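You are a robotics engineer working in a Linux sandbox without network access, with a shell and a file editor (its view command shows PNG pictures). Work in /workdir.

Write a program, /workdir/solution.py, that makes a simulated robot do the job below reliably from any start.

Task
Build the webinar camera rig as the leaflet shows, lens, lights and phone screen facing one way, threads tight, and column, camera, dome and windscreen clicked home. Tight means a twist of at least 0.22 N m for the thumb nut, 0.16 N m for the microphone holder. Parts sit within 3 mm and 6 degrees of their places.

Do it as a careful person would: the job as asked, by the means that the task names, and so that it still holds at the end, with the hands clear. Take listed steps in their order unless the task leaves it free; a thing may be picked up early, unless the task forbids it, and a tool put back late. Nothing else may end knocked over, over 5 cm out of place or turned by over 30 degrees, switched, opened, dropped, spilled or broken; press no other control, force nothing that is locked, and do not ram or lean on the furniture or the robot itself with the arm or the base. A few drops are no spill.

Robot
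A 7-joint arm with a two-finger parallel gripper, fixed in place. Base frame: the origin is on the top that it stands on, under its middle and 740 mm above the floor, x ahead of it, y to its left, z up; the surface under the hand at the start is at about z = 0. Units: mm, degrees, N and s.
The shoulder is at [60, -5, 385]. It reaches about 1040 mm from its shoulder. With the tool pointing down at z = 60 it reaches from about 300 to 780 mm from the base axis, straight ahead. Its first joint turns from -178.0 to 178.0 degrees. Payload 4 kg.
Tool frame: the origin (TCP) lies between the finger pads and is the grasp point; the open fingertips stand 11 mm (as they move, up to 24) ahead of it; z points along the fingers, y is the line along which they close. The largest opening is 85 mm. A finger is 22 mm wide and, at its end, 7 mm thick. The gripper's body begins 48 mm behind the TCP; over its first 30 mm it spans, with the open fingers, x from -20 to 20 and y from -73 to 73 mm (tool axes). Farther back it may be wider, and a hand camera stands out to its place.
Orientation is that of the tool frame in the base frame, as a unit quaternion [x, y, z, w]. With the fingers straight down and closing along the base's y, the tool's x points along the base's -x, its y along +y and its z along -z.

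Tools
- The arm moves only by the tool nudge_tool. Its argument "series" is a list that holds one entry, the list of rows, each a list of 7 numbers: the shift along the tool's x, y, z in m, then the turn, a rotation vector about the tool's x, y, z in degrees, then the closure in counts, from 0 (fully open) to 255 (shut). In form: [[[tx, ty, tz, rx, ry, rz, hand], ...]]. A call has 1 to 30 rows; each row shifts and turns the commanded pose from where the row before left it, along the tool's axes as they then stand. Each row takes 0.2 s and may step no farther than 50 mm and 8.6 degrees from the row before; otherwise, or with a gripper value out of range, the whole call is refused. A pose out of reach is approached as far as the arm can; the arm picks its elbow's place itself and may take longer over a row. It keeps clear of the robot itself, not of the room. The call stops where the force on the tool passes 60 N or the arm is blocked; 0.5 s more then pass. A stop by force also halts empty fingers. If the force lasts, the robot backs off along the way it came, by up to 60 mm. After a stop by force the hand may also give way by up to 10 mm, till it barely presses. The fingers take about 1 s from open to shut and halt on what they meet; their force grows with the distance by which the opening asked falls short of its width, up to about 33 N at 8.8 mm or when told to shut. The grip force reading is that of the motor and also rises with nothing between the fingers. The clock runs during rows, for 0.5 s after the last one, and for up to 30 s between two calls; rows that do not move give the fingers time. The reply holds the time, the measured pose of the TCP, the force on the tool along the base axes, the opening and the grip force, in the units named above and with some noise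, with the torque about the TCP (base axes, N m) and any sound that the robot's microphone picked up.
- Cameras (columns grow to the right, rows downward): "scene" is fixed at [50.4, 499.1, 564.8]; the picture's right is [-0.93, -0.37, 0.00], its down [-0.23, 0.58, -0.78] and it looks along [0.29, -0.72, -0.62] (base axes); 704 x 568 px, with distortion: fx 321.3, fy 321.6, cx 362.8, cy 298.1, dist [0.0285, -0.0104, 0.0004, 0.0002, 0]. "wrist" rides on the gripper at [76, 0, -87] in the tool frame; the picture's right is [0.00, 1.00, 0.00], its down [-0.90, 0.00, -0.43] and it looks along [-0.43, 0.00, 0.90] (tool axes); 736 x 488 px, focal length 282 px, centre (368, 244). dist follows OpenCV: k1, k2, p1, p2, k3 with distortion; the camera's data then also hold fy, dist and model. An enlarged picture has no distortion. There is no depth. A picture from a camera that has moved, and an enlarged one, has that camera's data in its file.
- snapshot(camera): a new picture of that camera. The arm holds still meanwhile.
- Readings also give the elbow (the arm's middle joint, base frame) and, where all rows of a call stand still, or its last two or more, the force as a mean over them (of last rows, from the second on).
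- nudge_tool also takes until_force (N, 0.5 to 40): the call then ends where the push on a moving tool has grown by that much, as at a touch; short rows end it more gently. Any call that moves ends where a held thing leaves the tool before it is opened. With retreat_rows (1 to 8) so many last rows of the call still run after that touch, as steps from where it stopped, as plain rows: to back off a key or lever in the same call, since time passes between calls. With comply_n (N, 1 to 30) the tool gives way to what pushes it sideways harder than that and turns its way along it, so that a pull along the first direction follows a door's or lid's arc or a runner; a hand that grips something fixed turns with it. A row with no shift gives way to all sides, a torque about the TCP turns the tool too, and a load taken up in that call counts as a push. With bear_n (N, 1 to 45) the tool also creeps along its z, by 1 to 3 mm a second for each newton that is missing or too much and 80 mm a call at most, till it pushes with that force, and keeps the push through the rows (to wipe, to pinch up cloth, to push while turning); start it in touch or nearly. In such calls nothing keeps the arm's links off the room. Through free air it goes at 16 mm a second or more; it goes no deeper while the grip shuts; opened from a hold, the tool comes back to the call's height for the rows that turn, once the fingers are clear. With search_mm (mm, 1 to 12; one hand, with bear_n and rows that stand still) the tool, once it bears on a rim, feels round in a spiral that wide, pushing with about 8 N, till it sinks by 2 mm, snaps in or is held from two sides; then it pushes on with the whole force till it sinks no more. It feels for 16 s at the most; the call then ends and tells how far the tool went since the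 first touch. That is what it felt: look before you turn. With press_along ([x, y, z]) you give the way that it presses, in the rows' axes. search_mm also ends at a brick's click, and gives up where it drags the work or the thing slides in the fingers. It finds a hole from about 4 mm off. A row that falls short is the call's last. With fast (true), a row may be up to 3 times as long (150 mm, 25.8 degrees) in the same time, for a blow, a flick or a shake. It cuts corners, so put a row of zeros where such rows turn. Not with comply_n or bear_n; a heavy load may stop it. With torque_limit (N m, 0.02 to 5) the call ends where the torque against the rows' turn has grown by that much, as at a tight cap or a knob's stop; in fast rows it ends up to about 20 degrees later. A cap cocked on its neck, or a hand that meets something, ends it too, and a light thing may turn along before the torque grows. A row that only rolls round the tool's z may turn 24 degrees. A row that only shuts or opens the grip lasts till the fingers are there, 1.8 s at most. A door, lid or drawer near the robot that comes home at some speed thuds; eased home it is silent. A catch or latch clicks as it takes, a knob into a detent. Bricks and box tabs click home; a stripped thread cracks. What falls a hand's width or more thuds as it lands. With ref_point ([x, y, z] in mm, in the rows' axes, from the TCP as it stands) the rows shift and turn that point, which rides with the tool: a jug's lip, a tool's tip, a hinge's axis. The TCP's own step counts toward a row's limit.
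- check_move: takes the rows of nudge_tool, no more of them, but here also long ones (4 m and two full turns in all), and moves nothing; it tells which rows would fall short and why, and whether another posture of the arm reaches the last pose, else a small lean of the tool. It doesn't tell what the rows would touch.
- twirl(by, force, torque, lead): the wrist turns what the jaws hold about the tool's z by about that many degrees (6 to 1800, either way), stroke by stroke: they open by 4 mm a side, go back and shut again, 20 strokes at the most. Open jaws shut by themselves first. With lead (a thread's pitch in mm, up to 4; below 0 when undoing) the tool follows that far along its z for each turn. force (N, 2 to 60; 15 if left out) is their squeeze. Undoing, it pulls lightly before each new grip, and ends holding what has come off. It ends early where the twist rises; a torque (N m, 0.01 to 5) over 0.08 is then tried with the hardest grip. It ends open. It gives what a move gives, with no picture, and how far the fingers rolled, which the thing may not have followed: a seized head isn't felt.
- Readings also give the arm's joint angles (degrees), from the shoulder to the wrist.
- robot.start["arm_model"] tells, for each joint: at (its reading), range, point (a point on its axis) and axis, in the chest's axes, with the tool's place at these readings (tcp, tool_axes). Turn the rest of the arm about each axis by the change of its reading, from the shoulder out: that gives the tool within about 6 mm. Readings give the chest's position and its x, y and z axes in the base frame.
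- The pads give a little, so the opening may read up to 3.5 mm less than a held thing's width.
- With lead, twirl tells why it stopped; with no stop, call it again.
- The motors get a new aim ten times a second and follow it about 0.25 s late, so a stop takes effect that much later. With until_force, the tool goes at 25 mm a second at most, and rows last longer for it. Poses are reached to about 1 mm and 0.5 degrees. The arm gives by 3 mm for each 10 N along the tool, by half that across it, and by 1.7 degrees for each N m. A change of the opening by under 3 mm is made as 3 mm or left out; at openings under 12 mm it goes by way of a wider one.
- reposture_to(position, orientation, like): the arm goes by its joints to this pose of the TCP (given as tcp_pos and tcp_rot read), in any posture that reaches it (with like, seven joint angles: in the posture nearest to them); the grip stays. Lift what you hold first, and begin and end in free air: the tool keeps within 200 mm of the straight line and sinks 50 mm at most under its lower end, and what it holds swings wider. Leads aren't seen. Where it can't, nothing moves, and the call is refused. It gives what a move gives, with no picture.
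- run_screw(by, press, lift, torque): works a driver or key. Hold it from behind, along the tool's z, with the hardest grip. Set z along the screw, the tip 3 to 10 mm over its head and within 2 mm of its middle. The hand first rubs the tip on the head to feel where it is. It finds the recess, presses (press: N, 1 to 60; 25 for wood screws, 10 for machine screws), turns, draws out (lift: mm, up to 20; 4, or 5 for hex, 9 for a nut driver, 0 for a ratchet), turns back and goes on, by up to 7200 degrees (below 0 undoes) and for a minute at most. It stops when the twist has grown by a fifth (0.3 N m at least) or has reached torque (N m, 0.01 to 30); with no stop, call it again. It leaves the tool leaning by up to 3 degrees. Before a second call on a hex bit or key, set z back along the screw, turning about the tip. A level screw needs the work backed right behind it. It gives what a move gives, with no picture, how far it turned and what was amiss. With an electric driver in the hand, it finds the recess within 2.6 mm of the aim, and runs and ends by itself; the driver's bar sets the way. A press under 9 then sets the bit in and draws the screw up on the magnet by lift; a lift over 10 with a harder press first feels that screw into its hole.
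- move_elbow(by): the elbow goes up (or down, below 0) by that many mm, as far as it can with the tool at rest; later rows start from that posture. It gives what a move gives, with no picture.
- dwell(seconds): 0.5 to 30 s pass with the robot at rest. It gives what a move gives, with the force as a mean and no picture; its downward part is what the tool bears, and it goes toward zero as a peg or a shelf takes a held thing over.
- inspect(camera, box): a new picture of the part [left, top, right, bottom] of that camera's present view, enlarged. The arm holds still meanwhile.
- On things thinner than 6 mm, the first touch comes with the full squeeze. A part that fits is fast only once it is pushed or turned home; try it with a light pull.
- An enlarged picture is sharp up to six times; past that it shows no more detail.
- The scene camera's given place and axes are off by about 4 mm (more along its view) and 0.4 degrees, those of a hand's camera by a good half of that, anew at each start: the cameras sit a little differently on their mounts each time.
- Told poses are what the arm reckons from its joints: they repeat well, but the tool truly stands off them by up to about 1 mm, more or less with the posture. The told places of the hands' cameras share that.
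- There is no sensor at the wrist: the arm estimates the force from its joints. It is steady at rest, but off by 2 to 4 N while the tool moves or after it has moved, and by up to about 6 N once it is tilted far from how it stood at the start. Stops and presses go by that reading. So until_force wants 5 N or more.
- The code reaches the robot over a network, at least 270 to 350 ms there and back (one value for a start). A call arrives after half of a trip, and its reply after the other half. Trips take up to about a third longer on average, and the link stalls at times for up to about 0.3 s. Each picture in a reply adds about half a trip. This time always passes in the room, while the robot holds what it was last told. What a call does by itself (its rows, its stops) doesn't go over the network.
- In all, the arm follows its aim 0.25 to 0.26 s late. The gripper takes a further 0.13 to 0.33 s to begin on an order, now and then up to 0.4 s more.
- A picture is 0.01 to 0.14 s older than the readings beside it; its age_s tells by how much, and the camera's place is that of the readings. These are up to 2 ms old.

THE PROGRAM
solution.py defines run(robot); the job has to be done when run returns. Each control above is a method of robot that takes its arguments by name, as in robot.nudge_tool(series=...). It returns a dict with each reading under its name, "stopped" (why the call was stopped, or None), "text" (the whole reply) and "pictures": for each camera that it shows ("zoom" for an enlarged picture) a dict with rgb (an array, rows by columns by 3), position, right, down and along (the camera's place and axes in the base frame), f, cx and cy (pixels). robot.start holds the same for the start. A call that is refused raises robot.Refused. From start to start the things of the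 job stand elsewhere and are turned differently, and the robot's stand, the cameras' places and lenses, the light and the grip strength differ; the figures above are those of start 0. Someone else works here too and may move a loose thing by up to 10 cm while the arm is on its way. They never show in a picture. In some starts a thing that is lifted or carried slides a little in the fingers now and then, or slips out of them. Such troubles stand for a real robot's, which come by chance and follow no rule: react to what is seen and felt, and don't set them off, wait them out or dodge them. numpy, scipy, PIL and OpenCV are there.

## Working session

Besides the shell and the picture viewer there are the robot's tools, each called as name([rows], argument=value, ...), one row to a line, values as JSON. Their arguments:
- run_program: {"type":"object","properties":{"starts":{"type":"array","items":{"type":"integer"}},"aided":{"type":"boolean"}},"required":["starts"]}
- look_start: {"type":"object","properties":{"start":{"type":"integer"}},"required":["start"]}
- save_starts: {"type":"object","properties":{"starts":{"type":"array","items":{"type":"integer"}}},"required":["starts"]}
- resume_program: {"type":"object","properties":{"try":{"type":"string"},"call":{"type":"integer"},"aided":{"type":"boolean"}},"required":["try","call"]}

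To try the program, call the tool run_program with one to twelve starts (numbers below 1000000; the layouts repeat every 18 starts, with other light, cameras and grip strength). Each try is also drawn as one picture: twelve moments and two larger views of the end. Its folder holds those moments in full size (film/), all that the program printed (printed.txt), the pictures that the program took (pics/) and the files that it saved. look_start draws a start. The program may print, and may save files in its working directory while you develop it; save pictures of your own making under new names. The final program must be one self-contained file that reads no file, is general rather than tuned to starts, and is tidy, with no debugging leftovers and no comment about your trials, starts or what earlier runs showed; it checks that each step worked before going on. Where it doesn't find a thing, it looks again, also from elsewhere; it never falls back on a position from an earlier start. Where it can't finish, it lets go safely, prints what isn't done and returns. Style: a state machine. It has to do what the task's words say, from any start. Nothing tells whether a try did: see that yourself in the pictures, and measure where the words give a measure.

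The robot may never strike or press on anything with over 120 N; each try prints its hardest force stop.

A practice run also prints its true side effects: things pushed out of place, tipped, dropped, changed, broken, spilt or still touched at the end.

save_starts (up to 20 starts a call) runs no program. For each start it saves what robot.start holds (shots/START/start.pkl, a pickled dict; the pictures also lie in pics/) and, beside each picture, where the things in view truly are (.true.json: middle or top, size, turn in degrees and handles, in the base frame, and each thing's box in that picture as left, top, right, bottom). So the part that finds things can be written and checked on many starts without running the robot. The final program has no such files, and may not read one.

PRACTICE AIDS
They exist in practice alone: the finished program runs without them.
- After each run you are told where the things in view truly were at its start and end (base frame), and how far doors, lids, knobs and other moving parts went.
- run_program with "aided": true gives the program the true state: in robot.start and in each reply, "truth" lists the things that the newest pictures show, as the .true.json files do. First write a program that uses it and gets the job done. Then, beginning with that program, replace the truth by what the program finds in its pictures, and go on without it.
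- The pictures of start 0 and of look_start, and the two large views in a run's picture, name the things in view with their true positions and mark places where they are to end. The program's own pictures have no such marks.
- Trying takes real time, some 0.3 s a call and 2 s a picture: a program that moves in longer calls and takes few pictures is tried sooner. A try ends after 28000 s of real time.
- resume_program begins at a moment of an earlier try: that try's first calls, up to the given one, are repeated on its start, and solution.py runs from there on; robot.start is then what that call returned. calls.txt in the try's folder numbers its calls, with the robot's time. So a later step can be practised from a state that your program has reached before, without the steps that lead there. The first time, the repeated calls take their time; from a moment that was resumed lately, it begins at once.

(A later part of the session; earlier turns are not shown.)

```bash
cd /workdir && cat src/k_bench.py
```

```text
# ------------------------------------------------------- what is known so far

KIT = ["crossbar", "phone", "diffuser", "diffuser", "washer", "holder", "nut", "windscreen", "dome", "cradle",
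       "camera", "light", "light", "column", "microphone"]
# Stretches of the desk in the board's frame: middle, half size, and the distance and number of looks they take.
ZONES = {"left": ((-290, 0), (200, 220), 480, 3), "middle": ((0, 0), (170, 220), 430, 2),
         "right": ((280, 0), (190, 220), 460, 3)}
USUAL_SIDE = {"phone": "right", "diffuser": "right", "light": "right", "cradle": "right"}
LEAFLET_PLACE = shift(0, 215)
UNSEEN = [(Shape(Box(940, 440, (0, 100), "any"), gap=30, skin_gap=30), np.eye(4)),
          (Shape(Box(70, 12, (0, 145), "any")), HOMES["phone"][0]),
          (Shape(Box(560, (0, 30), (0, 300), "any"), gap=20, skin_gap=20),
           LEAFLET_PLACE @ shift(0, -15) @ LEAFLET_LEAN)]
LEAFLET_AND_RIM = Shape(Box(444, (0, 2), (-10, 318), "paper"), gap=100, skin_gap=100)
ARM_PIECE = Shape(Box(100, 100, (-50, 50), "robot"), gap=50, skin_gap=50)
AT_HOME = 0.3  # the least score of a part in the rack
GLIMPSED, SEEN = 0.37, 0.47  # the least agreement of a fit from afar and from near
OVER_ALL_PARTS = 170


class Thing:
    def __init__(self, kind):
        self.kind, self.pose, self.views, self.shunned = kind, None, [], collections.Counter()
        self.last_seen, self.searches, self.dead_ends = None, 0, []
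        self.racked = self.offered = self.clicked = self.tight = False

    @property
    def shape(self):
        return SHAPES[self.kind]

    @property
    def middle(self):
        return apply(self.pose, self.shape.middle)

    def frame(self, margin):
        return apply(self.pose, self.shape.box(margin))

    def doubt(self):
        """Has it looked at afresh before it is taken."""
        self.views, self.racked, self.offered = [], False, False

    def lose(self):
        self.pose, self.last_seen = None, self.middle

    def shun(self, move):
        """Makes the way of taking it that went wrong less likely next time."""
        self.shunned[move.index] += 5


class Bench:
    """Where the board and all things stand, and the ways of finding that out."""

    def __init__(self, arm):
        self.arm, self.board, self.cast = arm, None, None
        self.base, self.leaflet = Thing("base"), Thing("leaflet")
        self.parts = [Thing(kind) for kind in KIT]

    def standing(self, *but):
        things = [t for t in (self.base, self.leaflet, *self.parts) if t.pose is not None and t not in but]
        return [(RACK, self.board)] + [(t.shape, t.pose) for t in things]

    def room(self, *but):
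        return Room(self.board, self.standing(*but))

    def relief(self, thing, level):
        """The relief of all else that reaches down to some height."""
        others = self.standing(self.leaflet, thing)
        return Relief(self.board, [(shape, T) for shape, T in others if apply(T, shape.box())[:, 2].min() < level])

    def evidence(self, views, point):
        return [Evidence(v, mat_grey(v, self.board, self.cast), np.linalg.norm(v.eye - point)) for v in views]

    def go_and_look(self, room, points, distance, earlier=(), tiles=1):
        """A picture of the points from a side that is unlike the earlier ones."""
        floor = OVER_ALL_PARTS if any(t.pose is None for t in self.parts) else 0
        for farther, steepest in ((1, 50), (1.3, 65), (1.7, 65)):
            tools = choose_vantage(self.arm, room, points, farther * distance, [v.eye for v in earlier], steepest)
            for tool in itertools.islice(tools, 5):
                if self.arm.travel(tool, room, floor=floor):
                    return self.arm.photograph(points, tiles)
        raise NoWay("no place to look from")

    def look_over(self, zone, room):
        middle, half, distance, count = ZONES[zone]
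        points, views = apply(self.board, np.r_[middle, 25] + CORNERS * np.r_[half, 25] * (0.88, 0.88, 1)), []
        for _ in range(count):
            views.append(self.go_and_look(room, points, distance, views, tiles=2))
        return views

    def scene(self):
        return straightened(self.arm.call("snapshot", camera="scene")["pictures"]["scene"])

    def place_board(self):
        """Finds the board roughly, from where the hand is and if need be from around there."""
        arm, pictures, start = self.arm, self.arm.robot.start["pictures"], self.arm.tool
        views = [straightened(pictures["scene"]), View(pictures["wrist"], start, arm.opening, arm.mount)]
        for swivel in (25, -25, None):
            self.board, merit = find_board(views)
            if merit > 1.2:
                return
            if swivel:
                arm.straight(turn(Z, swivel) @ moved(start, 60 * Z))
                views = [self.scene(), arm.photograph()]
        raise Trouble("the board isn't to be seen")

    def survey(self):
        self.place_board()
        arm, unseen = self.arm, Room(self.board, [(shape, self.board @ T) for shape, T in UNSEEN])
        order = sorted(ZONES, key=lambda z: ZONES[z][0][0], reverse=apply(inverse(self.board), arm.tool[:3, 3])[0] > 0)
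        seen, wide = {}, []
        for zone in order:
            seen[zone] = self.look_over(zone, unseen)
            wide.append(self.scene())
            if zone == "middle":
                backdrop = apply(self.board @ LEAFLET_PLACE, CORNERS * (330, 90, 120) + (0, 50, 120))
                wide.append(self.go_and_look(unseen, backdrop, 480))
        self.take_stock(seen, wide)
        if any(t.pose is None for t in self.parts):
            self.look_everywhere()

    def take_stock(self, seen, wide):
        views = sum(seen.values(), [])
        self.arm.mount.set(rough_mount(views))
        self.board = calibrate(views, find_board(views[::2], self.board)[0], LANDMARKS)
        greys = np.array([mat_grey(v, self.board, None) for v in views])
        self.cast = np.median(greys - greys.mean(1, keepdims=True), 0)
        self.base.pose = self.board @ BASE_ON_BOARD
        place = self.board @ LEAFLET_PLACE
        rough = find_leaflet(self.evidence(wide, place[:3, 3]), place, 150)[0]
        prior = leeway([15, 15, 4], [2, 2, 5])
        self.leaflet.pose = refine(self.leaflet.shape, rough, views + wide, (12, 8, 5, 3), prior)
        self.identify({side: seen[side] + seen["middle"] for side in ("left", "right")})

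    def follow_leaflet(self):
        shape, before = self.leaflet.shape, self.leaflet.pose
        evidence, joints = self.evidence([self.scene()], self.leaflet.middle), self.arm.kin.forward(self.arm.q)[1]
        for point in np.linspace(joints[[0, 1, 3, 5]], joints[[1, 3, 5, 6]], 8).reshape(-1, 3):
            evidence[0].explain(ARM_PIECE, shift(*point))
        T, merit = find_leaflet(evidence, before @ inverse(LEAFLET_LEAN), 105)
        far = np.linalg.norm(apply(T, shape.box()) - self.leaflet.frame(0), axis=1).max() > 25
        if far and merit > max(0.8, scores(shape, before[None], evidence, 6)[0] + 0.25):
            self.leaflet.pose = T

    def identify(self, seen):
        """Looks for every missing part in the views of the board's sides, on its usual side first."""
        evidence = {side: self.evidence(seen[side], apply(self.board, (*ZONES[side][0], 20))) for side in seen}
        for usual, thing, side in itertools.product((True, False), self.parts, seen):
            if thing.pose is None and usual == (USUAL_SIDE.get(thing.kind, "left") == side):
                xs = np.sign(ZONES[side][0][0]) * np.arange(-20, 520, 6)
                spots = apply(self.board, list(itertools.product(xs, range(-220, 240, 6), [0])))
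                if thing.last_seen is not None and thing.searches % 2:
                    spots = spots[np.linalg.norm((spots - thing.last_seen)[:, :2], axis=1) > 30]
                self.seek(thing, evidence[side], spots)

    def explain(self, evidence, *but):
        known = [(MAT, self.board), (STAND, np.eye(4)), (LEAFLET_AND_RIM, self.leaflet.pose), *self.standing(*but)]
        for e in evidence:
            e.forget()
            for shape, T in known:
                flat = shape in (MAT, self.base.shape) or (shape is SHAPES["crossbar"] and T[2, 3] > 100)
                e.explain(shape, T, filled=not flat)

    def seek(self, thing, evidence, spots):
        """Looks for a part where the kit keeps it, then on all the spots."""
        self.explain(evidence, thing)
        shape, taken = thing.shape, [t.middle for t in (self.base, *self.parts) if t.pose is not None]
        homes = [T for T in self.board @ np.reshape(HOMES.get(thing.kind, []), (-1, 4, 4))
                 if np.linalg.norm(apply(T, shape.middle) - taken, axis=1).min() > 15]
        if thing.kind in RACKED and homes:
            merits = scores(shape, np.array(homes), evidence, 1.5)
            if merits.max() > AT_HOME:
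                thing.pose, thing.racked = homes[merits.argmax()], True
                return
        behind = apply(inverse(self.leaflet.pose @ inverse(LEAFLET_LEAN)), spots)
        spots = spots[(np.abs(behind[:, 0]) > 210) | (behind[:, 1] < 0)]
        spots = spots[STAND.body.distance(spots * (1, 1, 0) + Z) > 5]
        levels = [40] + [400] * any(t.pose is not None and t.pose[2, 3] > 100 for t in self.parts)
        T, merit = max((search(thing.kind, evidence, self.relief(thing, level), spots, homes, self.standing(thing))
                        for level in levels), key=lambda found: found[1])
        for e in evidence:
            e.forget()
        if merit > GLIMPSED:
            thing.pose = T

    def examine(self, thing):
        """Looks at a loose part from two or three sides and fits it afresh; it counts as lost if it isn't there."""
        room, guess, frame, views = self.room(), thing.pose, thing.frame(22), []
        relief, middle, others = self.relief(thing, max(thing.middle[2], 40)), thing.middle, self.standing(thing)
        spots = middle + np.array(list(itertools.product(range(-20, 21, 4), range(-20, 21, 4), [0])))
        try:
            while len(views) < 3:
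                views.append(self.go_and_look(room, frame, 190 + thing.shape.radius, views))
                if len(views) > 1:
                    evidence = self.evidence(views, middle)
                    self.explain(evidence, thing)
                    T, merit = search(thing.kind, evidence, relief, spots, [guess], others)
                    sure = merit > SEEN + 0.08 and right_way_round(thing.kind, T, evidence, others)[1]
                    if sure or merit < GLIMPSED:
                        break
            if merit > SEEN:
                thing.pose, thing.views = T, views
        finally:
            if not thing.views:
                thing.lose()

    def confirm(self, thing, view):
        """Whether a new view shows the part where it was; its pose gains from that view."""
        others = self.standing(thing)
        T = refine(thing.shape, thing.pose, [view], (3, 2, 1), leeway(1.5, 3), blockers=others)
        merit = agreement(thing.shape, T, [view], others)
        if merit < GLIMPSED or np.linalg.norm(apply(T, thing.shape.middle) - thing.middle) > 4:
            return False
        thing.views = thing.views[-2:] + [view]
        prior = leeway([1, 1, 0.25], [0.4, 0.4, 0.8]) if thing.racked else leeway(1, 2)
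        thing.pose = refine(thing.shape, T, thing.views, (1.5, 1, 0.7), prior, thing.pose, others)
        return True

    @staticmethod
    def track(things, view, point, *blockers):
        """The small shift with which a view shows things that hang together round a point."""
        group, prior = Group([(t.shape, t.pose) for t in things], point, 60), leeway([1, 1, 0.3], [0.1, 0.1, 0.4])
        return refine(group, np.eye(4), [view], (2.5, 1.5, 1, 0.7), prior, blockers=blockers)

    def look_at_seat(self, thing, seat, depth):
        """Fits a part that should be on its seat, or stuck on the way there; tells whether it is to be seen there."""
        shape, others, prior, foot = thing.shape, self.standing(thing), leeway([1.5, 1.5, 3], 3), np.zeros(3)
        views = [self.arm.photograph(thing.frame(12), tiles=2)]
        starts = [thing.pose] + [moved(seat, h * Z) for h in np.arange(4, depth + 3, 4)]
        if shape.radius > 60:
            starts += [seat @ turn(axis, degrees) for axis in (X, Y) for degrees in (3.5, -3.5)]
        for _ in range(2):
            views.append(self.go_and_look(self.room(), thing.frame(14), 170 + shape.radius, views, tiles=2))
            seated = refine(shape, seat, views, (2.5, 1.5, 1, 0.7), prior, blockers=others, pivot=foot)
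            T, merit = best_fit(shape, seated, starts, views, prior, SLIGHT_LEAD, others, foot)
            if merit > SEEN:
                thing.pose = right_way_round(thing.kind, T, self.evidence(views, T[:3, 3]), others)[0]
                thing.views = views
                return True
        return False

    def settle(self, thing, seat):
        """Fits a seated part once more, now that its height is known."""
        prior, others = leeway([0.7, 0.7, 0.15], [0.5, 0.5, 2]), self.standing(thing)
        thing.pose = refine(thing.shape, thing.pose, thing.views, (1, 0.7), prior, seat, others, np.zeros(3))
        thing.doubt()

    def look_everywhere(self):
        room = self.room()
        seen = {zone: self.look_over(zone, room) for zone in ZONES}
        self.identify({side: seen[side] + seen["middle"] for side in ("left", "right")})

    def look_for(self, thing):
        """Looks for a missing part round the place where it was last known, then all over the board."""
        thing.searches += 1
        self.follow_leaflet()
        if thing.last_seen is not None and thing.searches % 3:
            room, near, views = self.room(), np.r_[thing.last_seen[:2], 20], []
            for _ in range(3):
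                views.append(self.go_and_look(room, near + CORNERS * (120, 120, 20), 380, views, tiles=2))
            spots = near + np.array(list(itertools.product(range(-135, 136, 5), range(-135, 136, 5), [0])))
            self.seek(thing, self.evidence(views, near), spots)
        if thing.pose is None:
            self.look_everywhere()
```

```bash
cd /workdir && cat tmp/d1.py; cat src/l_grasps.py
```

```text
exec(open('/workdir/tmp/fake.py').read())
def load(run,n,st):
    f=Fake(n);arm=Arm(f);b=Bench(arm);things=[b.base,b.leaflet]+b.parts
    b.board,b.cast,e,L,rig,arm.closure=pickle.load(open(f'/workdir/runs/{run}/state{st}.pkl','rb'))
    for t,l in zip(things,L): t.pose,t.clicked,t.racked=l
    return f,arm,b
if __name__=='__main__':
  for run,n,st,v,kind in (('015_3',3,150,32,'column'),('015_14',14,353,75,'light')):
    f,arm,b=load(run.replace('_','_start'),n,st)
    V,items=load_v(run,v)
    th=[t for t in b.parts if t.kind==kind]
    if kind=='column': th[0].pose=items[0][1];th=th[0]
    else: th=[t for t in th if t.pose[2,3]<100][0]
    Q,c=arm.kin.postures(V.tool[None]);print(np.c_[Q[0],c[0]])
    f.q=Q[0][c[0].argmin()];f.o=V.opening;arm.note(f.rep_())
    room=b.room();print('gap now',arm.gaps(room,arm.tool[None],arm.q[None]))
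    cands=list(itertools.islice(choose_vantage(arm,room,th.frame(22),190+th.shape.radius,[V.eye] if kind=='column' else []),30));print(len(cands))
    for T in cands[:8]:
        q=f.q.copy();t0=time.time();r=arm.travel(T,room);print(r,T[:3,3],angle(T[:3,2],-Z),time.time()-t0,len(arm.ends(T,())));f.q=q;arm.note(f.rep_())
# ------------------------------------------------------------------ grasps

class Pinch:
    """Two opposite faces of a part on which the pads can close: a box that they span, and the axis between them."""

    def __init__(self, axis, x, y, z, cost=0.0):
        box = Box(x, y, z)
        self.axis, self.cost, self.size = np.eye(3)[axis], cost, box.high - box.low
        self.width, self.centre = self.size[axis], (box.high + box.low) / 2
        spans = [[0] if k == axis else spread(-s / 2, s / 2, np.clip(s / 16, 1, 2.5)) for k, s in enumerate(self.size)]
        self.patch = np.array(list(itertools.product(*spans)))
        self.first = X if axis == 2 else -Z

    def askew(self):
        """The same faces met at a slant, which is good enough to bring a part nearer."""
        for about, degrees in itertools.product((self.first, np.cross(self.first, self.axis)), (-30, -15, 15, 30)):
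            other, rot = copy.copy(self), turn(about, degrees)[:3, :3]
            other.axis, other.first, other.cost = rot @ self.axis, rot @ self.first, self.cost + abs(degrees) / 8
            other.width = np.abs(other.axis) @ np.minimum(self.size, self.width * 1.2)
            if other.width < FULL_OPENING - 8:
                yield other


# For each kind: its weight in grams, the turns about z that leave it the same, and its pinches.
HANDLING = {
    "holder": (30, 15, [Pinch(1, 2, 33.4, (0, 40)), Pinch(2, 22, 22, (0, 40), 2)]),
    "column": (140, 90, [Pinch(1, 20, 20, (40, 120))]),
    "crossbar": (130, 360, [Pinch(0, 40, (-75, -15), (0, 10)), Pinch(1, (20, 75), 30, (0, 10)),
                            Pinch(1, (-75, -20), 30, (0, 10))]),
    "washer": (5, 15, [Pinch(1, 2, 28, (0, 5)), Pinch(2, 19, 19, (0, 5), 2)]),
    "nut": (15, 15, [Pinch(1, 2, 33.4, (4, 18)), Pinch(2, 13, 13, (0, 18), 2)]),
    "camera": (80, 360, [Pinch(0, 58, 28, (12, 46)), Pinch(1, 18, (-32, 17), (20, 38), 2),
                         Pinch(2, (8, 26), 28, (9, 49), 2), Pinch(2, (-26, -8), 28, (9, 49), 2)]),
    "dome": (5, 15, [Pinch(1, 2, 17.8, (0, 18)), Pinch(2, 7, 7, (0, 23), 1.5)]),
    "light": (80, 360, [Pinch(0, 74, 24, (17, 73)), Pinch(1, 36, (-2, 12), (25, 73)),
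                        Pinch(2, (7, 37), 24, (17, 73), 1), Pinch(2, (-37, -7), 24, (17, 73), 1),
                        Pinch(0, 10, 10, (0, 17), 3)]),
    "diffuser": (20, 180, [Pinch(0, 61.8, 4.2, (0, 66)), Pinch(1, 40, 4.2, (0, 66), 8)]),
    "cradle": (50, 180, [Pinch(1, 60, 24, (0, 34)), Pinch(0, 78, 24, (0, 34), 1), Pinch(2, 60, 24, (0, 34), 1)]),
    "microphone": (70, 15, [Pinch(1, 2, 22, (0, 61)), Pinch(1, 2, 19, (61, 85), 0.5)]),
    "phone": (100, 360, [Pinch(0, 66, 9, (30, 134)), Pinch(1, 40, 9, (50, 134), 8)]),
    "windscreen": (5, 15, [Pinch(1, 2, 36, (0, 28)), Pinch(2, 8, 8, (0, 42), 6)]),
}
FOAM = "windscreen"
SLACKS = ((7.0, 0.0), (3.0, 1.5))  # room between a pad and the part before closing, and what that costs
STAND_OFF, LIFT, HOVER, REST_RISE, RELEASE = 55.0, 30.0, 7.0, 12.0, 3.5
BACK = shift(z=-STAND_OFF)
SURE_LEAD, SLIGHT_LEAD = 0.25, 0.06  # by how much a surprising fit has to beat the expected one


class Reach:
    """All grasps of a pinch from one direction; they differ in where the pads lie on the faces."""

    def __init__(self, kind, pinch, along, closing):
        shape, self.width = SHAPES[kind], pinch.width
        self.frame = pose(np.column_stack([np.cross(closing, along), closing, along]), pinch.centre)
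        patch, tip = (pinch.patch @ self.frame[:3, :3])[:, ::2], fingertip(pinch.width)
        heart, axis = apply(inverse(self.frame), [shape.skin.mean(0), (0, 0, pinch.centre[2])])[:, ::2]
        low, high = patch.min(0) + (-6, 2 - tip), patch.max(0) + (6, 22 - tip)
        step = np.clip(np.sqrt(np.prod(high - low) / 170), 1.5, 5)
        cloud = apply(inverse(self.frame), shape.cloud)
        deepest = np.array([0, cloud[:, 2].max() - tip - 1.25])  # the grasp that just clears the ground
        ranges = [step * np.arange(a // step, b // step + 1) for a, b in zip(low - deepest, high - deepest)]
        spots = deepest + np.array(list(itertools.product(*ranges)))
        on_pad = patch - spots[:, None]
        touch = (np.abs(on_pad[..., 0]) < 10) & (on_pad[..., 1] < tip - 1) & (on_pad[..., 1] > tip - 35)
        count = np.maximum(touch.sum(1), 1)
        centre = np.einsum("np,npk->nk", touch, on_pad) / count[:, None]
        extent = np.sqrt(np.sum(touch * np.sum((on_pad - centre[:, None]) ** 2, -1), 1) / count) + 0.01
        across = self.frame[2, [2, 0]] * (1, -1)
        lever = HANDLING[kind][0] * np.linalg.norm(spots + centre - heart, axis=1)
        lever += 150 * np.abs((spots + centre - axis) @ across)
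        cost = pinch.cost + (8 + lever / 200) / extent + np.square(centre[:, 0] / 7)
        depth = tip - centre[:, 1]
        cost += np.square(np.maximum(7 - depth, 0) / 4) + np.square(np.maximum(depth - 15, 0) / 5)
        cost += 9 * np.square(np.maximum(1 - np.max(touch * (tip - on_pad[..., 1]), 1) / 9, 0))
        self.spots = spots
        gaps = self.gaps(cloud, hand_boxes(self.width + 1, self.width + 14, sweep=40), 3)
        keep = (gaps > 0.2) & (cost < 20)
        self.spots, self.cost = spots[keep], cost[keep]

    @property
    def offsets(self):
        return np.insert(self.spots, 1, 0, axis=1)

    def gaps(self, points, boxes, enough):
        """For each grasp, how far the hand stays from points that are given in this frame."""
        low, high = self.offsets.min(0), self.offsets.max(0)
        gaps = np.full(len(self.spots), float(enough))
        for middle, half in zip(*boxes):
            near = points - middle
            near = near[np.all((near > low - half - enough) & (near < high + half + enough), 1)]
            near = near[::len(near) // 700 + 1]
            if len(near):
                flat = np.maximum(*(np.abs(near[:, 2 * k] - self.spots[:, k, None]) - half[2 * k] for k in (0, 1)))
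                gaps = np.minimum(gaps, np.maximum(flat, np.abs(near[:, 1]) - half[1]).min(1))
        return gaps


@functools.cache
def reaches(kind, askew):
    pinches = [other for pinch in HANDLING[kind][2] for other in (pinch.askew() if askew else [pinch])]
    found = [Reach(kind, pinch, turn(pinch.axis, degrees)[:3, :3] @ pinch.first, sign * pinch.axis)
             for pinch, degrees, sign in itertools.product(pinches, range(0, 360, 15), (1, -1))]
    return [reach for reach in found if len(reach.spots)]


def spins(kind):
    return turn(Z, np.arange(0, 360, HANDLING[kind][1]))


def nearest_spin(kind, T, like):
    """The pose, turned in a way that leaves the part the same, that is most like another."""
    poses = T @ spins(kind)
    return poses[turn_between(poses, like).argmin()]


def alike(kind, A, B):
    return np.linalg.norm((A - B)[:3, 3]) < 20 and turn_between(nearest_spin(kind, A, B), B) < 15


def misfit(shape, seat, T):
    """How far a pose is beside a seat and over it, at its foot or its middle, and how far it is turned."""
    offsets = apply(inverse(seat) @ T, [(0, 0, 0), shape.middle * Z]) - [(0, 0, 0), shape.middle * Z]
    turned = angle(seat[:3, 2], T[:3, 2]) if shape.round else turn_between(seat, T)
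    return np.linalg.norm(offsets[:, :2], axis=1).max(), offsets[0, 2], turned


def sway(shape, seat, T):
    """By how many mm its lean on a seat moves a part's middle, or its turn there its ends."""
    local = seat[:3, :3].T @ T[:3, :3]
    return max(shape.middle[2] * np.linalg.norm(local[:2, 2]), 0 if shape.round else shape.high[0] * abs(local[1, 0]))


def squeezed(held, grasp):
    """The pose in the hand after the pads have turned and pushed the part square to them."""
    centre = apply(held, grasp[:3, 3])
    held = turned_about(held, centre, swing(held[:3, :3] @ grasp[:3, 1], Y))
    return moved(held, -centre[1] * Y)


def fit_held(shape, T, evidence, lead, askew=False, blockers=()):
    """The pose of a held part, and whether it has slid or swung between the pads since it was at T."""
    view, axes = evidence.view, evidence.view.tool[:3, :3]
    pads, closing = apply(view.tool, 10 * Z), axes[:, 1]
    down = unit(closing * closing[2] - Z + 0.05 * axes[:, 2])
    pivot, free = apply(inverse(T), pads), leeway([2, 0.4, 2], [1.5, 5, 1.5], axes)
    stayed = refine(shape, T, [view], (1.5, 1, 0.7), leeway([0.5, 0.4, 0.5], 1, axes), None, blockers, pivot)
    starts = [moved(T, mm * down) for mm in (0, 3.5, 7, 11, 16, -3.5)]
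    starts += [turned_about(T, pads, np.radians(degrees) * closing) for degrees in (6, -6, 14, -14)]
    fit, merit = best_fit(shape, stayed, starts, [view], free, lead, blockers, pivot)
    if merit < SEEN + 0.1 or askew:
        freedom = np.diag([1.0] * 6 if askew else [1, 0.1, 1, 0.1, 1, 0.1]) @ np.kron(np.eye(2), axes.T)
        starts = np.array([turned_about(T, pads, np.radians(degrees) * closing) for degrees in range(-75, 76, 15)])
        starts = evolve(shape, starts, lambda tried, blur: scores(shape, tried, [evidence], blur),
                        COARSE_TO_FINE, freedom)[0]
        fit = best_fit(shape, fit, starts, [view], free, SURE_LEAD, blockers, pivot)[0]
    slid = fit is not stayed
    if shape.round:
        fit = pose(turned_about(T, T[:3, 3], swing(T[:3, 2], fit[:3, 2]))[:3, :3], fit[:3, 3])
    return fit, slid


class Site:
    """What it costs to have the hand on a part at some pose, and a rise above it, for each of its grasps."""

    def __init__(self, kind, T, rise, room, arm, slacks=SLACKS, askew=False):
        self.kind, self.T, self.rise, self.room, self.kin = kind, T, rise, room, arm.kin
        self.reaches, self.slacks, self.known = reaches(kind, askew), slacks, {}
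        self.points = room.near(T[None, :3, 3], 480)
        self.poses = T @ spins(kind)
        frames = np.array([r.frame @ pose(None, r.offsets[r.cost.argmin()]) for r in self.reaches])
        tools = self.poses @ frames[:, None]
        tilt = angle(tools[..., :3, 2], -Z)
        self.rough = np.full(tilt.shape, np.inf)
        fits = tilt < 96
        fits[fits] = self.room.hand_gaps(moved(tools[fits], 18 * Z), hand_boxes(0, 0)) > 0
        if fits.any():
            self.rough[fits] = self.kin.postures(moved(tools[fits], -6 * tools[fits][:, :3, 2]))[1].min(1)
        self.leaning = np.square(tilt / 55)
        self.rough += self.leaning
        self.least = self.rough.min(1)

    def costs(self, index):
        """For each grasp of a reach: the cost, and the spin and slack that have it."""
        if index not in self.known:
            count = len(self.reaches[index].spots)
            best, choice = np.full(count, np.inf), np.zeros((count, 2))
            for spin in np.argsort(self.rough[index]):
                if self.rough[index, spin] >= best.min() + 0.3:
                    break
                cost, slack = self.spin_costs(index, spin)
                choice[cost < best] = np.column_stack([np.full(count, spin), slack])[cost < best]
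                best = np.minimum(best, cost)
            self.known[index] = best, choice
        return self.known[index]

    def bounds(self):
        """For each reach, the least that a grasp here can cost; exact for the better ones."""
        bounds, best = self.least + [reach.cost.min() for reach in self.reaches], np.inf
        for index in np.argsort(bounds):
            if bounds[index] >= best + 6:
                break
            bounds[index] = np.min(self.reaches[index].cost + self.costs(index)[0])
            best = min(best, bounds[index])
        return bounds

    def spin_costs(self, index, spin):
        reach = self.reaches[index]
        frame = self.poses[spin] @ reach.frame
        tools = frame @ pose(None, reach.offsets)
        points, up = apply(inverse(frame), self.points), frame[2, :3]
        ahead = np.abs(points - self.rise / 2 * up - reach.offsets.mean(0) - (22, 0, -180)) - self.rise / 2 * np.abs(up)
        points = points[np.all(ahead < (92, 90, 215) + np.ptp(reach.offsets, axis=0) / 1.5, 1)]
        options = []
        for slack, extra in self.slacks:
            boxes = hand_boxes(reach.width, min(reach.width + 2 * slack, FULL_OPENING), sweep=STAND_OFF, padding=4)
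            ground = self.room.hand_gaps(tools, boxes)
            gaps = reach.gaps(points, boxes, 8) if ground.max() > 1 else ground
            for share in (0.5, 1) if gaps.max() > 1 and up[2] > -0.99 else ():
                gaps = np.minimum(gaps, reach.gaps(points - share * self.rise * up, boxes, 8))
            cost = extra + 4 * np.square(1 - gaps / 8) + 2 * np.square(np.maximum(1 - ground / 4, 0))
            options.append(np.where(np.minimum(gaps, ground) > 1, cost, np.inf))
            if gaps.min() > 5 or ground.max() <= 1:
                break
        cost, slack = np.min(options, 0), np.array(self.slacks)[np.argmin(options, 0), 0]
        fits = np.flatnonzero(np.isfinite(cost))
        if len(fits):
            tools = tools[fits]
            stations = np.concatenate([tools, moved(tools, (self.rise + 6) * Z), tools @ BACK])
            postures, strains = self.kin.postures(stations)
            strains = strains.reshape(3, len(fits), -1).max(0)
            cost[fits] += strains.min(1) + self.leaning[index, spin]
            if self.room.arm_gap(self.kin.forward(postures[strains.min(1).argmin(), strains.min(0).argmin()])[1]) < 10:
                cost += 5
        return cost, slack


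class Move:
    """One way to take a part at one site and bring it to another."""

    def __init__(self, cost, index, spot, start, end):
        reach = start.reaches[index]
        self.cost, self.index, self.width, self.final, self.askew = cost, index, reach.width, False, False
        self.grasp = reach.frame @ pose(None, reach.offsets[spot])
        self.empty = reach.width / (4 if start.kind == FOAM else 2) - 1  # fingers that are closer hold nothing
        (first, self.slack), (last, self.end_slack) = start.costs(index)[1][spot], end.costs(index)[1][spot]
        self.start_spin, self.end_spin = spins(start.kind)[[int(first), int(last)]]
        self.start, self.end = start.poses[int(first)], end.poses[int(last)]


def best_move(start, end, limit=36.0, shunned=None):
    """The cheapest move between two sites, or None; `shunned` adds costs to some reaches."""
    own = [r.cost + (shunned or {}).get(k, 0) for k, r in enumerate(start.reaches)]
    bounds, best = start.least + end.least + [cost.min() for cost in own], None
    for index in np.argsort(bounds):
        if bounds[index] >= limit:
            break
        cost = own[index] + start.costs(index)[0]
        if cost.min() + end.least[index] < limit:
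            cost = cost + end.costs(index)[0]
            if cost.min() < limit:
                limit, best = cost.min(), Move(cost.min(), index, cost.argmin(), start, end)
    return best


# For each kind, its directions that may point up when it is put down to be taken afresh.
RESTS = {"holder": [Z, X], "column": tilts(86.3), "crossbar": [Z], "washer": [Z], "nut": [Z, X],
         "camera": [Z, -Y, X, -X], "dome": [Z, X], "light": [Y, -Y, X, -X], "diffuser": [Y], "cradle": [Z, Y],
         "microphone": [Z, X], "phone": [Y, -Y, Z], "windscreen": [Z, X]}


def centred(shape, turns):
    """The shape, turned so, with its middle over the origin and its lowest point at that height."""
    return moved(turns, -apply(turns, shape.middle[None])[:, 0] * (1, 1, 0) - apply(turns, shape.edge).min(1) * Z)


def rest_poses(shape, turns, relief, board):
    """For each of the turns, poses on level places that have room round them and lie within easy reach."""
    rough = (relief.high - relief.low > 1.5) | (relief.high > 26)
    flat, loose, low = (cv2.distanceTransform(np.uint8(mask), cv2.DIST_L2, 5) * relief.CELL
                        for mask in (~rough, relief.high < 26, relief.high < 60))
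    spots = apply(board, list(itertools.product(range(-456, 441, 8), range(-136, 185, 8), [0])))
    spots[:, 2] = relief.under(spots[None], relief.low)[0]
    handy = np.square((np.linalg.norm(spots[:, :2], axis=1) - 540) / 130) + 1.5 * (np.abs(spots[:, 2] - BOARD_TOP) > 2)
    handy += 4 * np.square(np.maximum(1 - relief.under(spots[None], low)[0] / 170, 0))
    for T in centred(shape, turns):
        points = spots[:, None] + apply(T, shape.edge[::len(shape.edge) // 40 + 1])
        level, room = relief.under(points, flat).min(1), relief.under(points, loose)
        cost = handy + np.square(ramp(level, 25, 0)) + 8 * np.mean(np.square(ramp(room, 50, 0)), 1)
        footprint, chosen = 4 * np.unique(np.round(apply(T, shape.cloud) * (0.25, 0.25, 0)), axis=0), []
        for spot in spots[level >= 5][np.argsort(cost[level >= 5])]:
            elsewhere = all(np.linalg.norm(spot - other) > 110 for other in chosen)
            if elsewhere and relief.under((spot + footprint)[None], flat).min() > 3:
                chosen.append(spot)
                yield moved(T, spot)
            if len(chosen) == 2:
                break


def best_relay(start, end, rests, limit, shunned):
    """The first move of the cheapest way by one rest, or None."""
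    best, bounds = None, [(np.min(start.bounds + rest.least), np.min(end.bounds + rest.least)) for rest in rests]
    for k in np.argsort(np.sum(bounds, 1))[:25] if rests else ():
        first = sum(bounds[k]) < limit and best_move(start, rests[k], limit - bounds[k][1], shunned)
        second = first and best_move(rests[k], end, limit - first.cost)
        if second:
            limit, best = first.cost + second.cost, first
    return best


def best_detour(start, end, rests, shunned):
    """The first move of the cheapest way by up to two rests; failing that, a move to the rest that is most upright."""
    def total(rest):
        costs = [move.cost + lasts[last].cost + 5 for last in handiest if (move := best_move(rest, last, 20))]
        costs += [lasts[rest].cost] if rest in lasts else []
        return firsts[rest].cost + min(costs, default=45 + angle(rest.T[:3, 2], Z) / 15)

    firsts = {rest: move for rest in rests if (move := best_move(start, rest, shunned=shunned))}
    lasts = {rest: move for rest in rests if firsts and (move := best_move(rest, end))}
    handiest = sorted(lasts, key=lambda rest: lasts[rest].cost)[:16]
    return firsts.get(min(firsts, key=total, default=None))


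KEEP_FREE = Shape(Box(280, 180, (0, 90), "any"), gap=6, skin_gap=6)


class Planner:
    """Chooses the next move for a part that is to end on a seat, by way of a rest if need be.

    `coming` lists what will be built in before this part, as shapes and poses.
    """

    def __init__(self, arm, bench, part, step, seat, coming):
        self.arm, self.bench, self.part, self.step, self.goal, self.coming = arm, bench, part, step, seat, coming

    def room(self, later=False, *ignored):
        return Room(self.bench.board, self.bench.standing(self.part, *ignored) + later * self.coming)

    def start(self, room, askew=False):
        return Site(self.part.kind, self.part.pose, LIFT, room, self.arm, askew=askew)

    def seat(self, room):
        step = self.step
        lowest = 0 if step.click else max(step.rest, 1)
        rise = step.depth + HOVER - lowest
        return Site(step.kind, moved(self.goal, lowest * Z), rise, room, self.arm, ((RELEASE, 0),))

    def rest_poses(self, turns):
        bench = self.bench
        things = bench.standing(self.part) + [(KEEP_FREE, bench.base.pose)] * bool(self.coming) + self.coming
        return list(rest_poses(self.part.shape, turns, Relief(bench.board, things), bench.board))

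    def rests(self, turns, room, askew=False):
        return [Site(self.part.kind, T, REST_RISE, room, self.arm, askew=askew) for T in self.rest_poses(turns)]

    def perches(self, room):
        """Rests for a flat part on top of the rack's empty pockets, where the fingers can reach round it."""
        part = self.part
        if part.kind not in ("diffuser", "phone"):
            return []
        turns = centred(part.shape, self.bench.board @ self.lying())
        tops = apply(self.bench.board, [(*at, BOARD_TOP + height) for at, _, _, height in POCKETS if height > 15])
        return [Site(part.kind, T, REST_RISE, room, self.arm) for top in tops for T in moved(turns, top)
                if room.thing_gap(part.shape, moved(T, 9 * Z)) > 8]

    def lying(self):
        return standings(RESTS[self.part.kind], 30, self.part.shape.round)

    def onward(self):
        room = self.room()
        start, end = self.start(room), self.seat(room)
        direct = best_move(start, end, shunned=self.part.shunned)
        if direct:
            direct.final = True
            if self.part.racked or direct.cost < end.bounds.min() + 7:
                return direct
        elif np.isinf(start.bounds.min() + end.bounds.min()):
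            return None
        self.part.dead_ends.append(self.part.pose)
        return self.relay(start, end, self.rests(self.lying(), room) + self.perches(room), direct)

    def relay(self, start, end, rests, direct=None):
        """A move to a rest, if that is better than the direct one; never to where the part has been stranded before."""
        kind, shunned = self.part.kind, self.part.shunned
        rests = [rest for rest in rests if not any(alike(kind, rest.T, T) for T in self.part.dead_ends)]
        move = best_relay(start, end, rests, direct.cost - 3 if direct else 40, shunned)
        return move or direct or best_detour(start, end, rests, shunned)

    def clear_away(self):
        """A move to a rest where the part is in nobody's way until its turn."""
        start, later = self.start(self.room()), self.room(later=True)
        if np.isfinite(start.bounds.min()):
            return self.relay(start, self.seat(later), self.rests(self.lying(), later))

    def haul(self):
        """A move that brings a part, lying as it does, to where there is more room."""
        start, best = self.start(self.room(), askew=True), None
        turns = turn(Z, np.arange(-60, 61, 30)) @ pose(self.part.pose[:3, :3])
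        for rest in self.rests(turns, self.room(later=True), askew=True):
            best = best_move(start, rest, best.cost if best else 45) or best
        if best:
            best.askew = True
        return best

    def will_be_in_the_way(self):
        """Whether the part lies on the base, or where the rig will make it hard to take."""
        base = self.bench.base
        points = apply(inverse(base.pose) @ self.part.pose, self.part.shape.cloud)
        gap = np.max(np.abs(points[:, :2]) - base.shape.high[:2], 1).min()
        if not 0 < gap < 70:
            return gap <= 0
        now, later = (self.start(self.room(later)).bounds.min() for later in (False, True))
        return later > now + 4

    def hindrance(self, others):
        """The one of the other parts that leaves the most room round this one or its seat, once it is gone."""
        def trouble(*ignored):
            room = self.room(False, *ignored)
            return sum(min(site.bounds.min(), 50) for site in (self.start(room), self.seat(room)))

        places = np.array([self.part.middle, self.goal[:3, 3]])
        near = [t for t in others if np.linalg.norm(places - t.middle, axis=1).min() < 170]
        troubles = [trouble(t) for t in near]
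        if near and min(troubles) < trouble() - 3:
            return near[np.argmin(troubles)]

    def placings(self, held, poses, slack, extra=0.0):
        """Those of the poses at which the hand has room with the part as it is held, the handiest first."""
        arm, room, tools = self.arm, self.room(), poses @ inverse(held)
        width = round(2 * self.part.shape.high[0] if self.part.kind == FOAM else arm.opening)
        boxes = hand_boxes(width, min(width + 2 * slack, FULL_OPENING), sweep=STAND_OFF)
        drops = np.maximum(1 - room.hand_gaps(tools, boxes), 0)
        postures, costs = arm.kin.postures(moved(tools, drops[:, None] * Z))
        costs = np.min(costs + np.abs(postures - arm.q).max(2) / 150, 1) + np.square(angle(tools[:, :3, 2], -Z) / 55)
        costs += drops / 2 + extra
        for k in np.argsort(costs)[:min(np.isfinite(costs).sum(), 60)]:
            if room.hand_gap(moved(tools[k], drops[k] * Z), boxes, 3) > 0.5:
                yield moved(poses[k], drops[k] * Z)

    def set_downs(self, held, slack):
        """Poses at which to be rid of the held part: where it lies firmly, or else with the fingers straight down."""
        firm = (np.reshape(self.rest_poses(self.lying()), (-1, 1, 4, 4)) @ spins(self.part.kind)).reshape(-1, 4, 4)
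        hanging = turn(Z, np.arange(0, 360, 45)) @ turn(Y, 180) @ pose(held[:3, :3])
        anyhow = np.reshape(self.rest_poses(hanging), (-1, 4, 4))
        return self.placings(held, np.concatenate([firm, anyhow]), slack, np.repeat([0, 6], [len(firm), len(anyhow)]))
```

```bash
cd /workdir && cat tmp/fake.py; cat src/m_steps.py; cat src/c_parts.py
```

```text
# dry run of motion planning with a kinematic stand-in
exec(open('/workdir/dev/lib.py').read())
class Fake:
    class Refused(Exception):pass
    def __init__(s,n):
        s.start=pickle.load(open(f'/workdir/shots/{n}/start.pkl','rb'));s.start['truth']=json.load(open(f'/workdir/shots/{n}/pics/000_scene.true.json'))['things']
        s.K=Kinematics(s.start);s.q=np.array(s.start['joint angles']);s.t=0;s.o=85;s.rep=0
    def rep_(s):
        T=s.K.forward(s.q)[0];return {'tcp_pos':T[:3,3],'tcp_rot':Rotation.from_matrix(T[:3,:3]).as_quat(),'joint angles':s.q.round(),'opening':s.o,'ft_force':[0,0,0],'stopped':None,'time_s':round(s.t,1),'text':''}
    def nudge_tool(s,series,**k):
        T=s.K.forward(s.q)[0];P=[]
        for r in series[0]:
            assert np.linalg.norm(r[:3])<=.05 and np.linalg.norm(r[3:6])<=8.6
            T=T@pose(Rotation.from_rotvec(r[3:6],degrees=True).as_matrix(),np.array(r[:3])*1000);P.append(T)
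        s.q=s.K.follow(s.q,P)[-1];s.t+=.2*len(P)+.8;s.o=85*(1-r[6]/255);return s.rep_()
    def reposture_to(s,position,orientation,like):
        s.t+=np.abs(s.q-like).max()/20+.8;s.q=np.array(like);s.rep+=1;return s.rep_()
    def inspect(s,camera,box):
        p=dict(s.start['pictures']['wrist']);z=736/(box[2]-box[0]);e=s.K.forward(s.q)[0]@EYE;p.update(f=282*z,cx=(368-box[0])*z,cy=(244-box[1])*z,position=e[:3,3],right=e[:3,0],down=e[:3,1],along=e[:3,2]);s.t+=.5
        return {'pictures':{'zoom':p}}
    def snapshot(s,camera):
        s.t+=.5;return {'pictures':{camera:s.start['pictures'][camera]}}
# ------------------------------------------------------ the leaflet's steps

class Step:
    """A part goes on another at a place in that one's frame, the last `depth` mm of its way down in contact.

    When it is in, but not yet clicked, screwed or let go, it stands `rest` mm over its place.
    `click` is the push in N that clicks it home, `twist` the torque in N m that makes it tight.
    """

    def __init__(self, name, kind, on, place, depth, rest=0, click=0, twist=None):
        self.name, self.kind, self.on, self.place = name, kind, on, shift(*place)
        self.depth, self.rest, self.click, self.twist = depth, rest, click, twist


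STEPS = [
    Step("microphone holder", "holder", "base", (-85, -40, 16), 11, 4, twist=0.16),
    Step("column", "column", "base", (0, 45, 8), 28, 2, click=32),
    Step("crossbar", "crossbar", "column", (0, 0, 124), 31),
    Step("washer", "washer", "column", (0, 0, 134), 21, 7),
    Step("thumb nut", "nut", "column", (0, 0, 139), 16, 6.5, twist=0.22),
    Step("camera", "camera", "crossbar", (0, -58, 1), 9, 2, click=32),
    Step("dome", "dome", "camera", (0, 0, 49), 7, 1.5, click=32),
    Step("left light", "light", "crossbar", (-115, 0, 1), 17),
    Step("right light", "light", "crossbar", (115, 0, 1), 17),
    Step("left diffuser", "diffuser", "left light", (0, -4.8, 23), 50),
    Step("right diffuser", "diffuser", "right light", (0, -4.8, 23), 50),
    Step("cradle", "cradle", "base", (80, -40, 7), 9),
    Step("microphone", "microphone", "microphone holder", (0, 0, 16), 24),
    Step("phone", "phone", "cradle", (0, 0, 9), 25),
    Step("windscreen", "windscreen", "microphone", (0, 0, 62), 26, 2, click=12),
]
THREAD_PITCH = 1.25
PLAIN_PUSH = 9


# ------------------------------------------------------------------- parts
# Each part's frame: origin under its middle as built in, z up, the front towards -y.

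FORWARD = turn(X, 90)
SHAPES = {
    "base": Shape(
        Box(260, 160, (2, 16), "slate"), Box(38, 38, (16, 36), "black").at(0, 45),
        Lathe([(4, 16), (4, 25.8), (3, 27)], "metal").at(-85, -40),
        Box(20.8, 20.8, (8, 36)).at(0, 45), Box(80, 26, (7, 16)).at(80, -40), gap=3, skin_gap=7),
    "holder": Shape(rod(16.7, 0, 40, "teal"), rod(11.7, 16, 40), rod(4.3, 0, 12)),
    "column": Shape(
        Box(20, 20, (0, 120), "metal"), Box(35.6, 35.6, (120, 124), "metal"), Box(14, 14, (124, 132), "metal"),
        Lathe([(4, 132), (4, 154), (3.2, 155)], "metal")),
    "crossbar": Shape(
        Box(270, 30, (0, 10), "blue"), Box(40, (-75, -15), (0, 10), "blue"),
        Box(22, 22, (10, 18), "black").at(-115), Box(22, 22, (10, 18), "black").at(115),
        Box(14.8, 14.8, (0, 10)), Box(12.6, 12.6, (0, 10)).at(0, -58),
        Box(11, 11, (0, 18)).at(-115), Box(11, 11, (0, 18)).at(115), gap=2.5, skin_gap=5),
    "washer": Shape(rod(14, 0, 5, "white"), rod(4.5, 0, 5), skin_gap=3),
    "nut": Shape(rod(16.7, 4, 18, "orange"), rod(9, 0, 4, "orange"), rod(4.3, 0, 18)),
    "camera": Shape(
        RoundedBox(58, 34, (9, 49), 4, "black"), Box(12, 12, (0, 9), "metal"),
        Lathe([(3.6, 49), (3.6, 55), (2.6, 56)], "metal"),
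        rod(16, 17, 25, "metal", shift(z=29) @ FORWARD), rod(14.5, 25, 32, "metal", shift(z=29) @ FORWARD)),
    "dome": Shape(Lathe([(8.9, 0), (8.9, 18.2), (4.9, 23)], "red"), rod(3.7, 0, 9), gap=1.5, skin_gap=3),
    "light": Shape(
        Box(74, (-2, 12), (23, 73), "black"), Box(74, 24, (17, 23), "black"), Box(10, 10, (0, 17), "metal"),
        *(Box(5, (-12, -2), (23, 73), "black").at(x) for x in (-34.5, 34.5)),
        *(Box(5, (-12, -7.6), (23, 73), "black").at(x) for x in (-29.5, 29.5)),
        Box(59.6, (-2, -1), (24.7, 71.2), "lamp"), seams=True),
    "diffuser": Shape(Box(61.8, 4.2, (0, 66), "cream")),
    "cradle": Shape(Box(78, 24, (0, 9), "green"), Box(78, 24, (9, 34), "green"), Box(67.8, 10.8, (9, 34)), seams=True),
    "microphone": Shape(rod(11, 0, 61, "metal"), Lathe([(9.5, 61), (9.5, 85.7), (7.5, 88)], "black")),
    "phone": Shape(Box(65.6, 8.8, (0, 134), "pink"), Box(64.2, (-4.4, -4), (1, 133), "black"),
                   rod(2.6, 4, 4.5, "metal", shift(z=130) @ FORWARD), gap=3, skin_gap=6),
    "windscreen": Shape(
        rod(18, 0, 28, "yellow"), Lathe([(18, 28), (16, 36), (9.7, 40.5), (7.5, 41.3), (0.5, 42)], "yellow"),
        rod(9.8, 0, 26), seams=True),
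}


# The board's frame: origin on the desk under its middle, turned like the base on it.
BOARD_HALF, BOARD_TOP = np.array([410, 165]), 8.0
JOB_HALF_WIDTH, JOB_BACK = 560, 590  # the walls and other people's things lie beyond
BASE_ON_BOARD = shift(0, 45, BOARD_TOP)
MAT = Shape(Box(*2 * BOARD_HALF, (0, BOARD_TOP), "mat"), gap=8, skin_gap=20)
POCKETS = [((-300, 90), 23.4, 23.4, 20), ((-200, 90), 21.4, 21.4, 22), ((-210, -15), 13.4, 13.4, 10),
           ((210, -30), 11.4, 11.4, 18), ((320, -30), 11.4, 11.4, 18), ((210, -120), 63.4, 5.6, 22),
           ((320, -120), 63.4, 5.6, 22), ((320, 85), 67.6, 10.8, 22)]
RACK = Shape(
    *(Box(w + 12, d + 12, (8, 8 + h), "wood").at(*at) for at, w, d, h in POCKETS),
    *(Box(w, d, (8, 8 + h)).at(*at) for at, w, d, h in POCKETS),
    *(Box(10, 44, (8, 20), "wood").at(x, -82) for x in (-60, 60)), Box(48, 10, (8, 20), "wood").at(0, -122),
    *(rod(3, 8, 11, "wood").at(*at) for at in ((-300, -20), (-330, -115), (-260, -115))),
    rod(3, 8, 21, "wood").at(-190, -115), gap=2.5)
SHAPES["leaflet"] = Shape(Box(420, (0, 3), (4, 306), "paper"), gap=8, skin_gap=12)
LEAFLET_LEAN = turn(X, -30)
# Where on the board the kit keeps its parts.
HOMES = {"crossbar": [shift(0, -82, 20)], "washer": [shift(-190, -115, 16)], "phone": [shift(320, 85, 8)],
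         "diffuser": [shift(x, -120, 8) for x in (210, 320)], "light": [shift(x, -30, 9) for x in (210, 320)],
         "camera": [shift(-210, -15, 9)], "column": [shift(-200, 90, 8)], "microphone": [shift(-300, 90, 8)]}
RACKED = ("crossbar", "washer", "phone", "diffuser")
```

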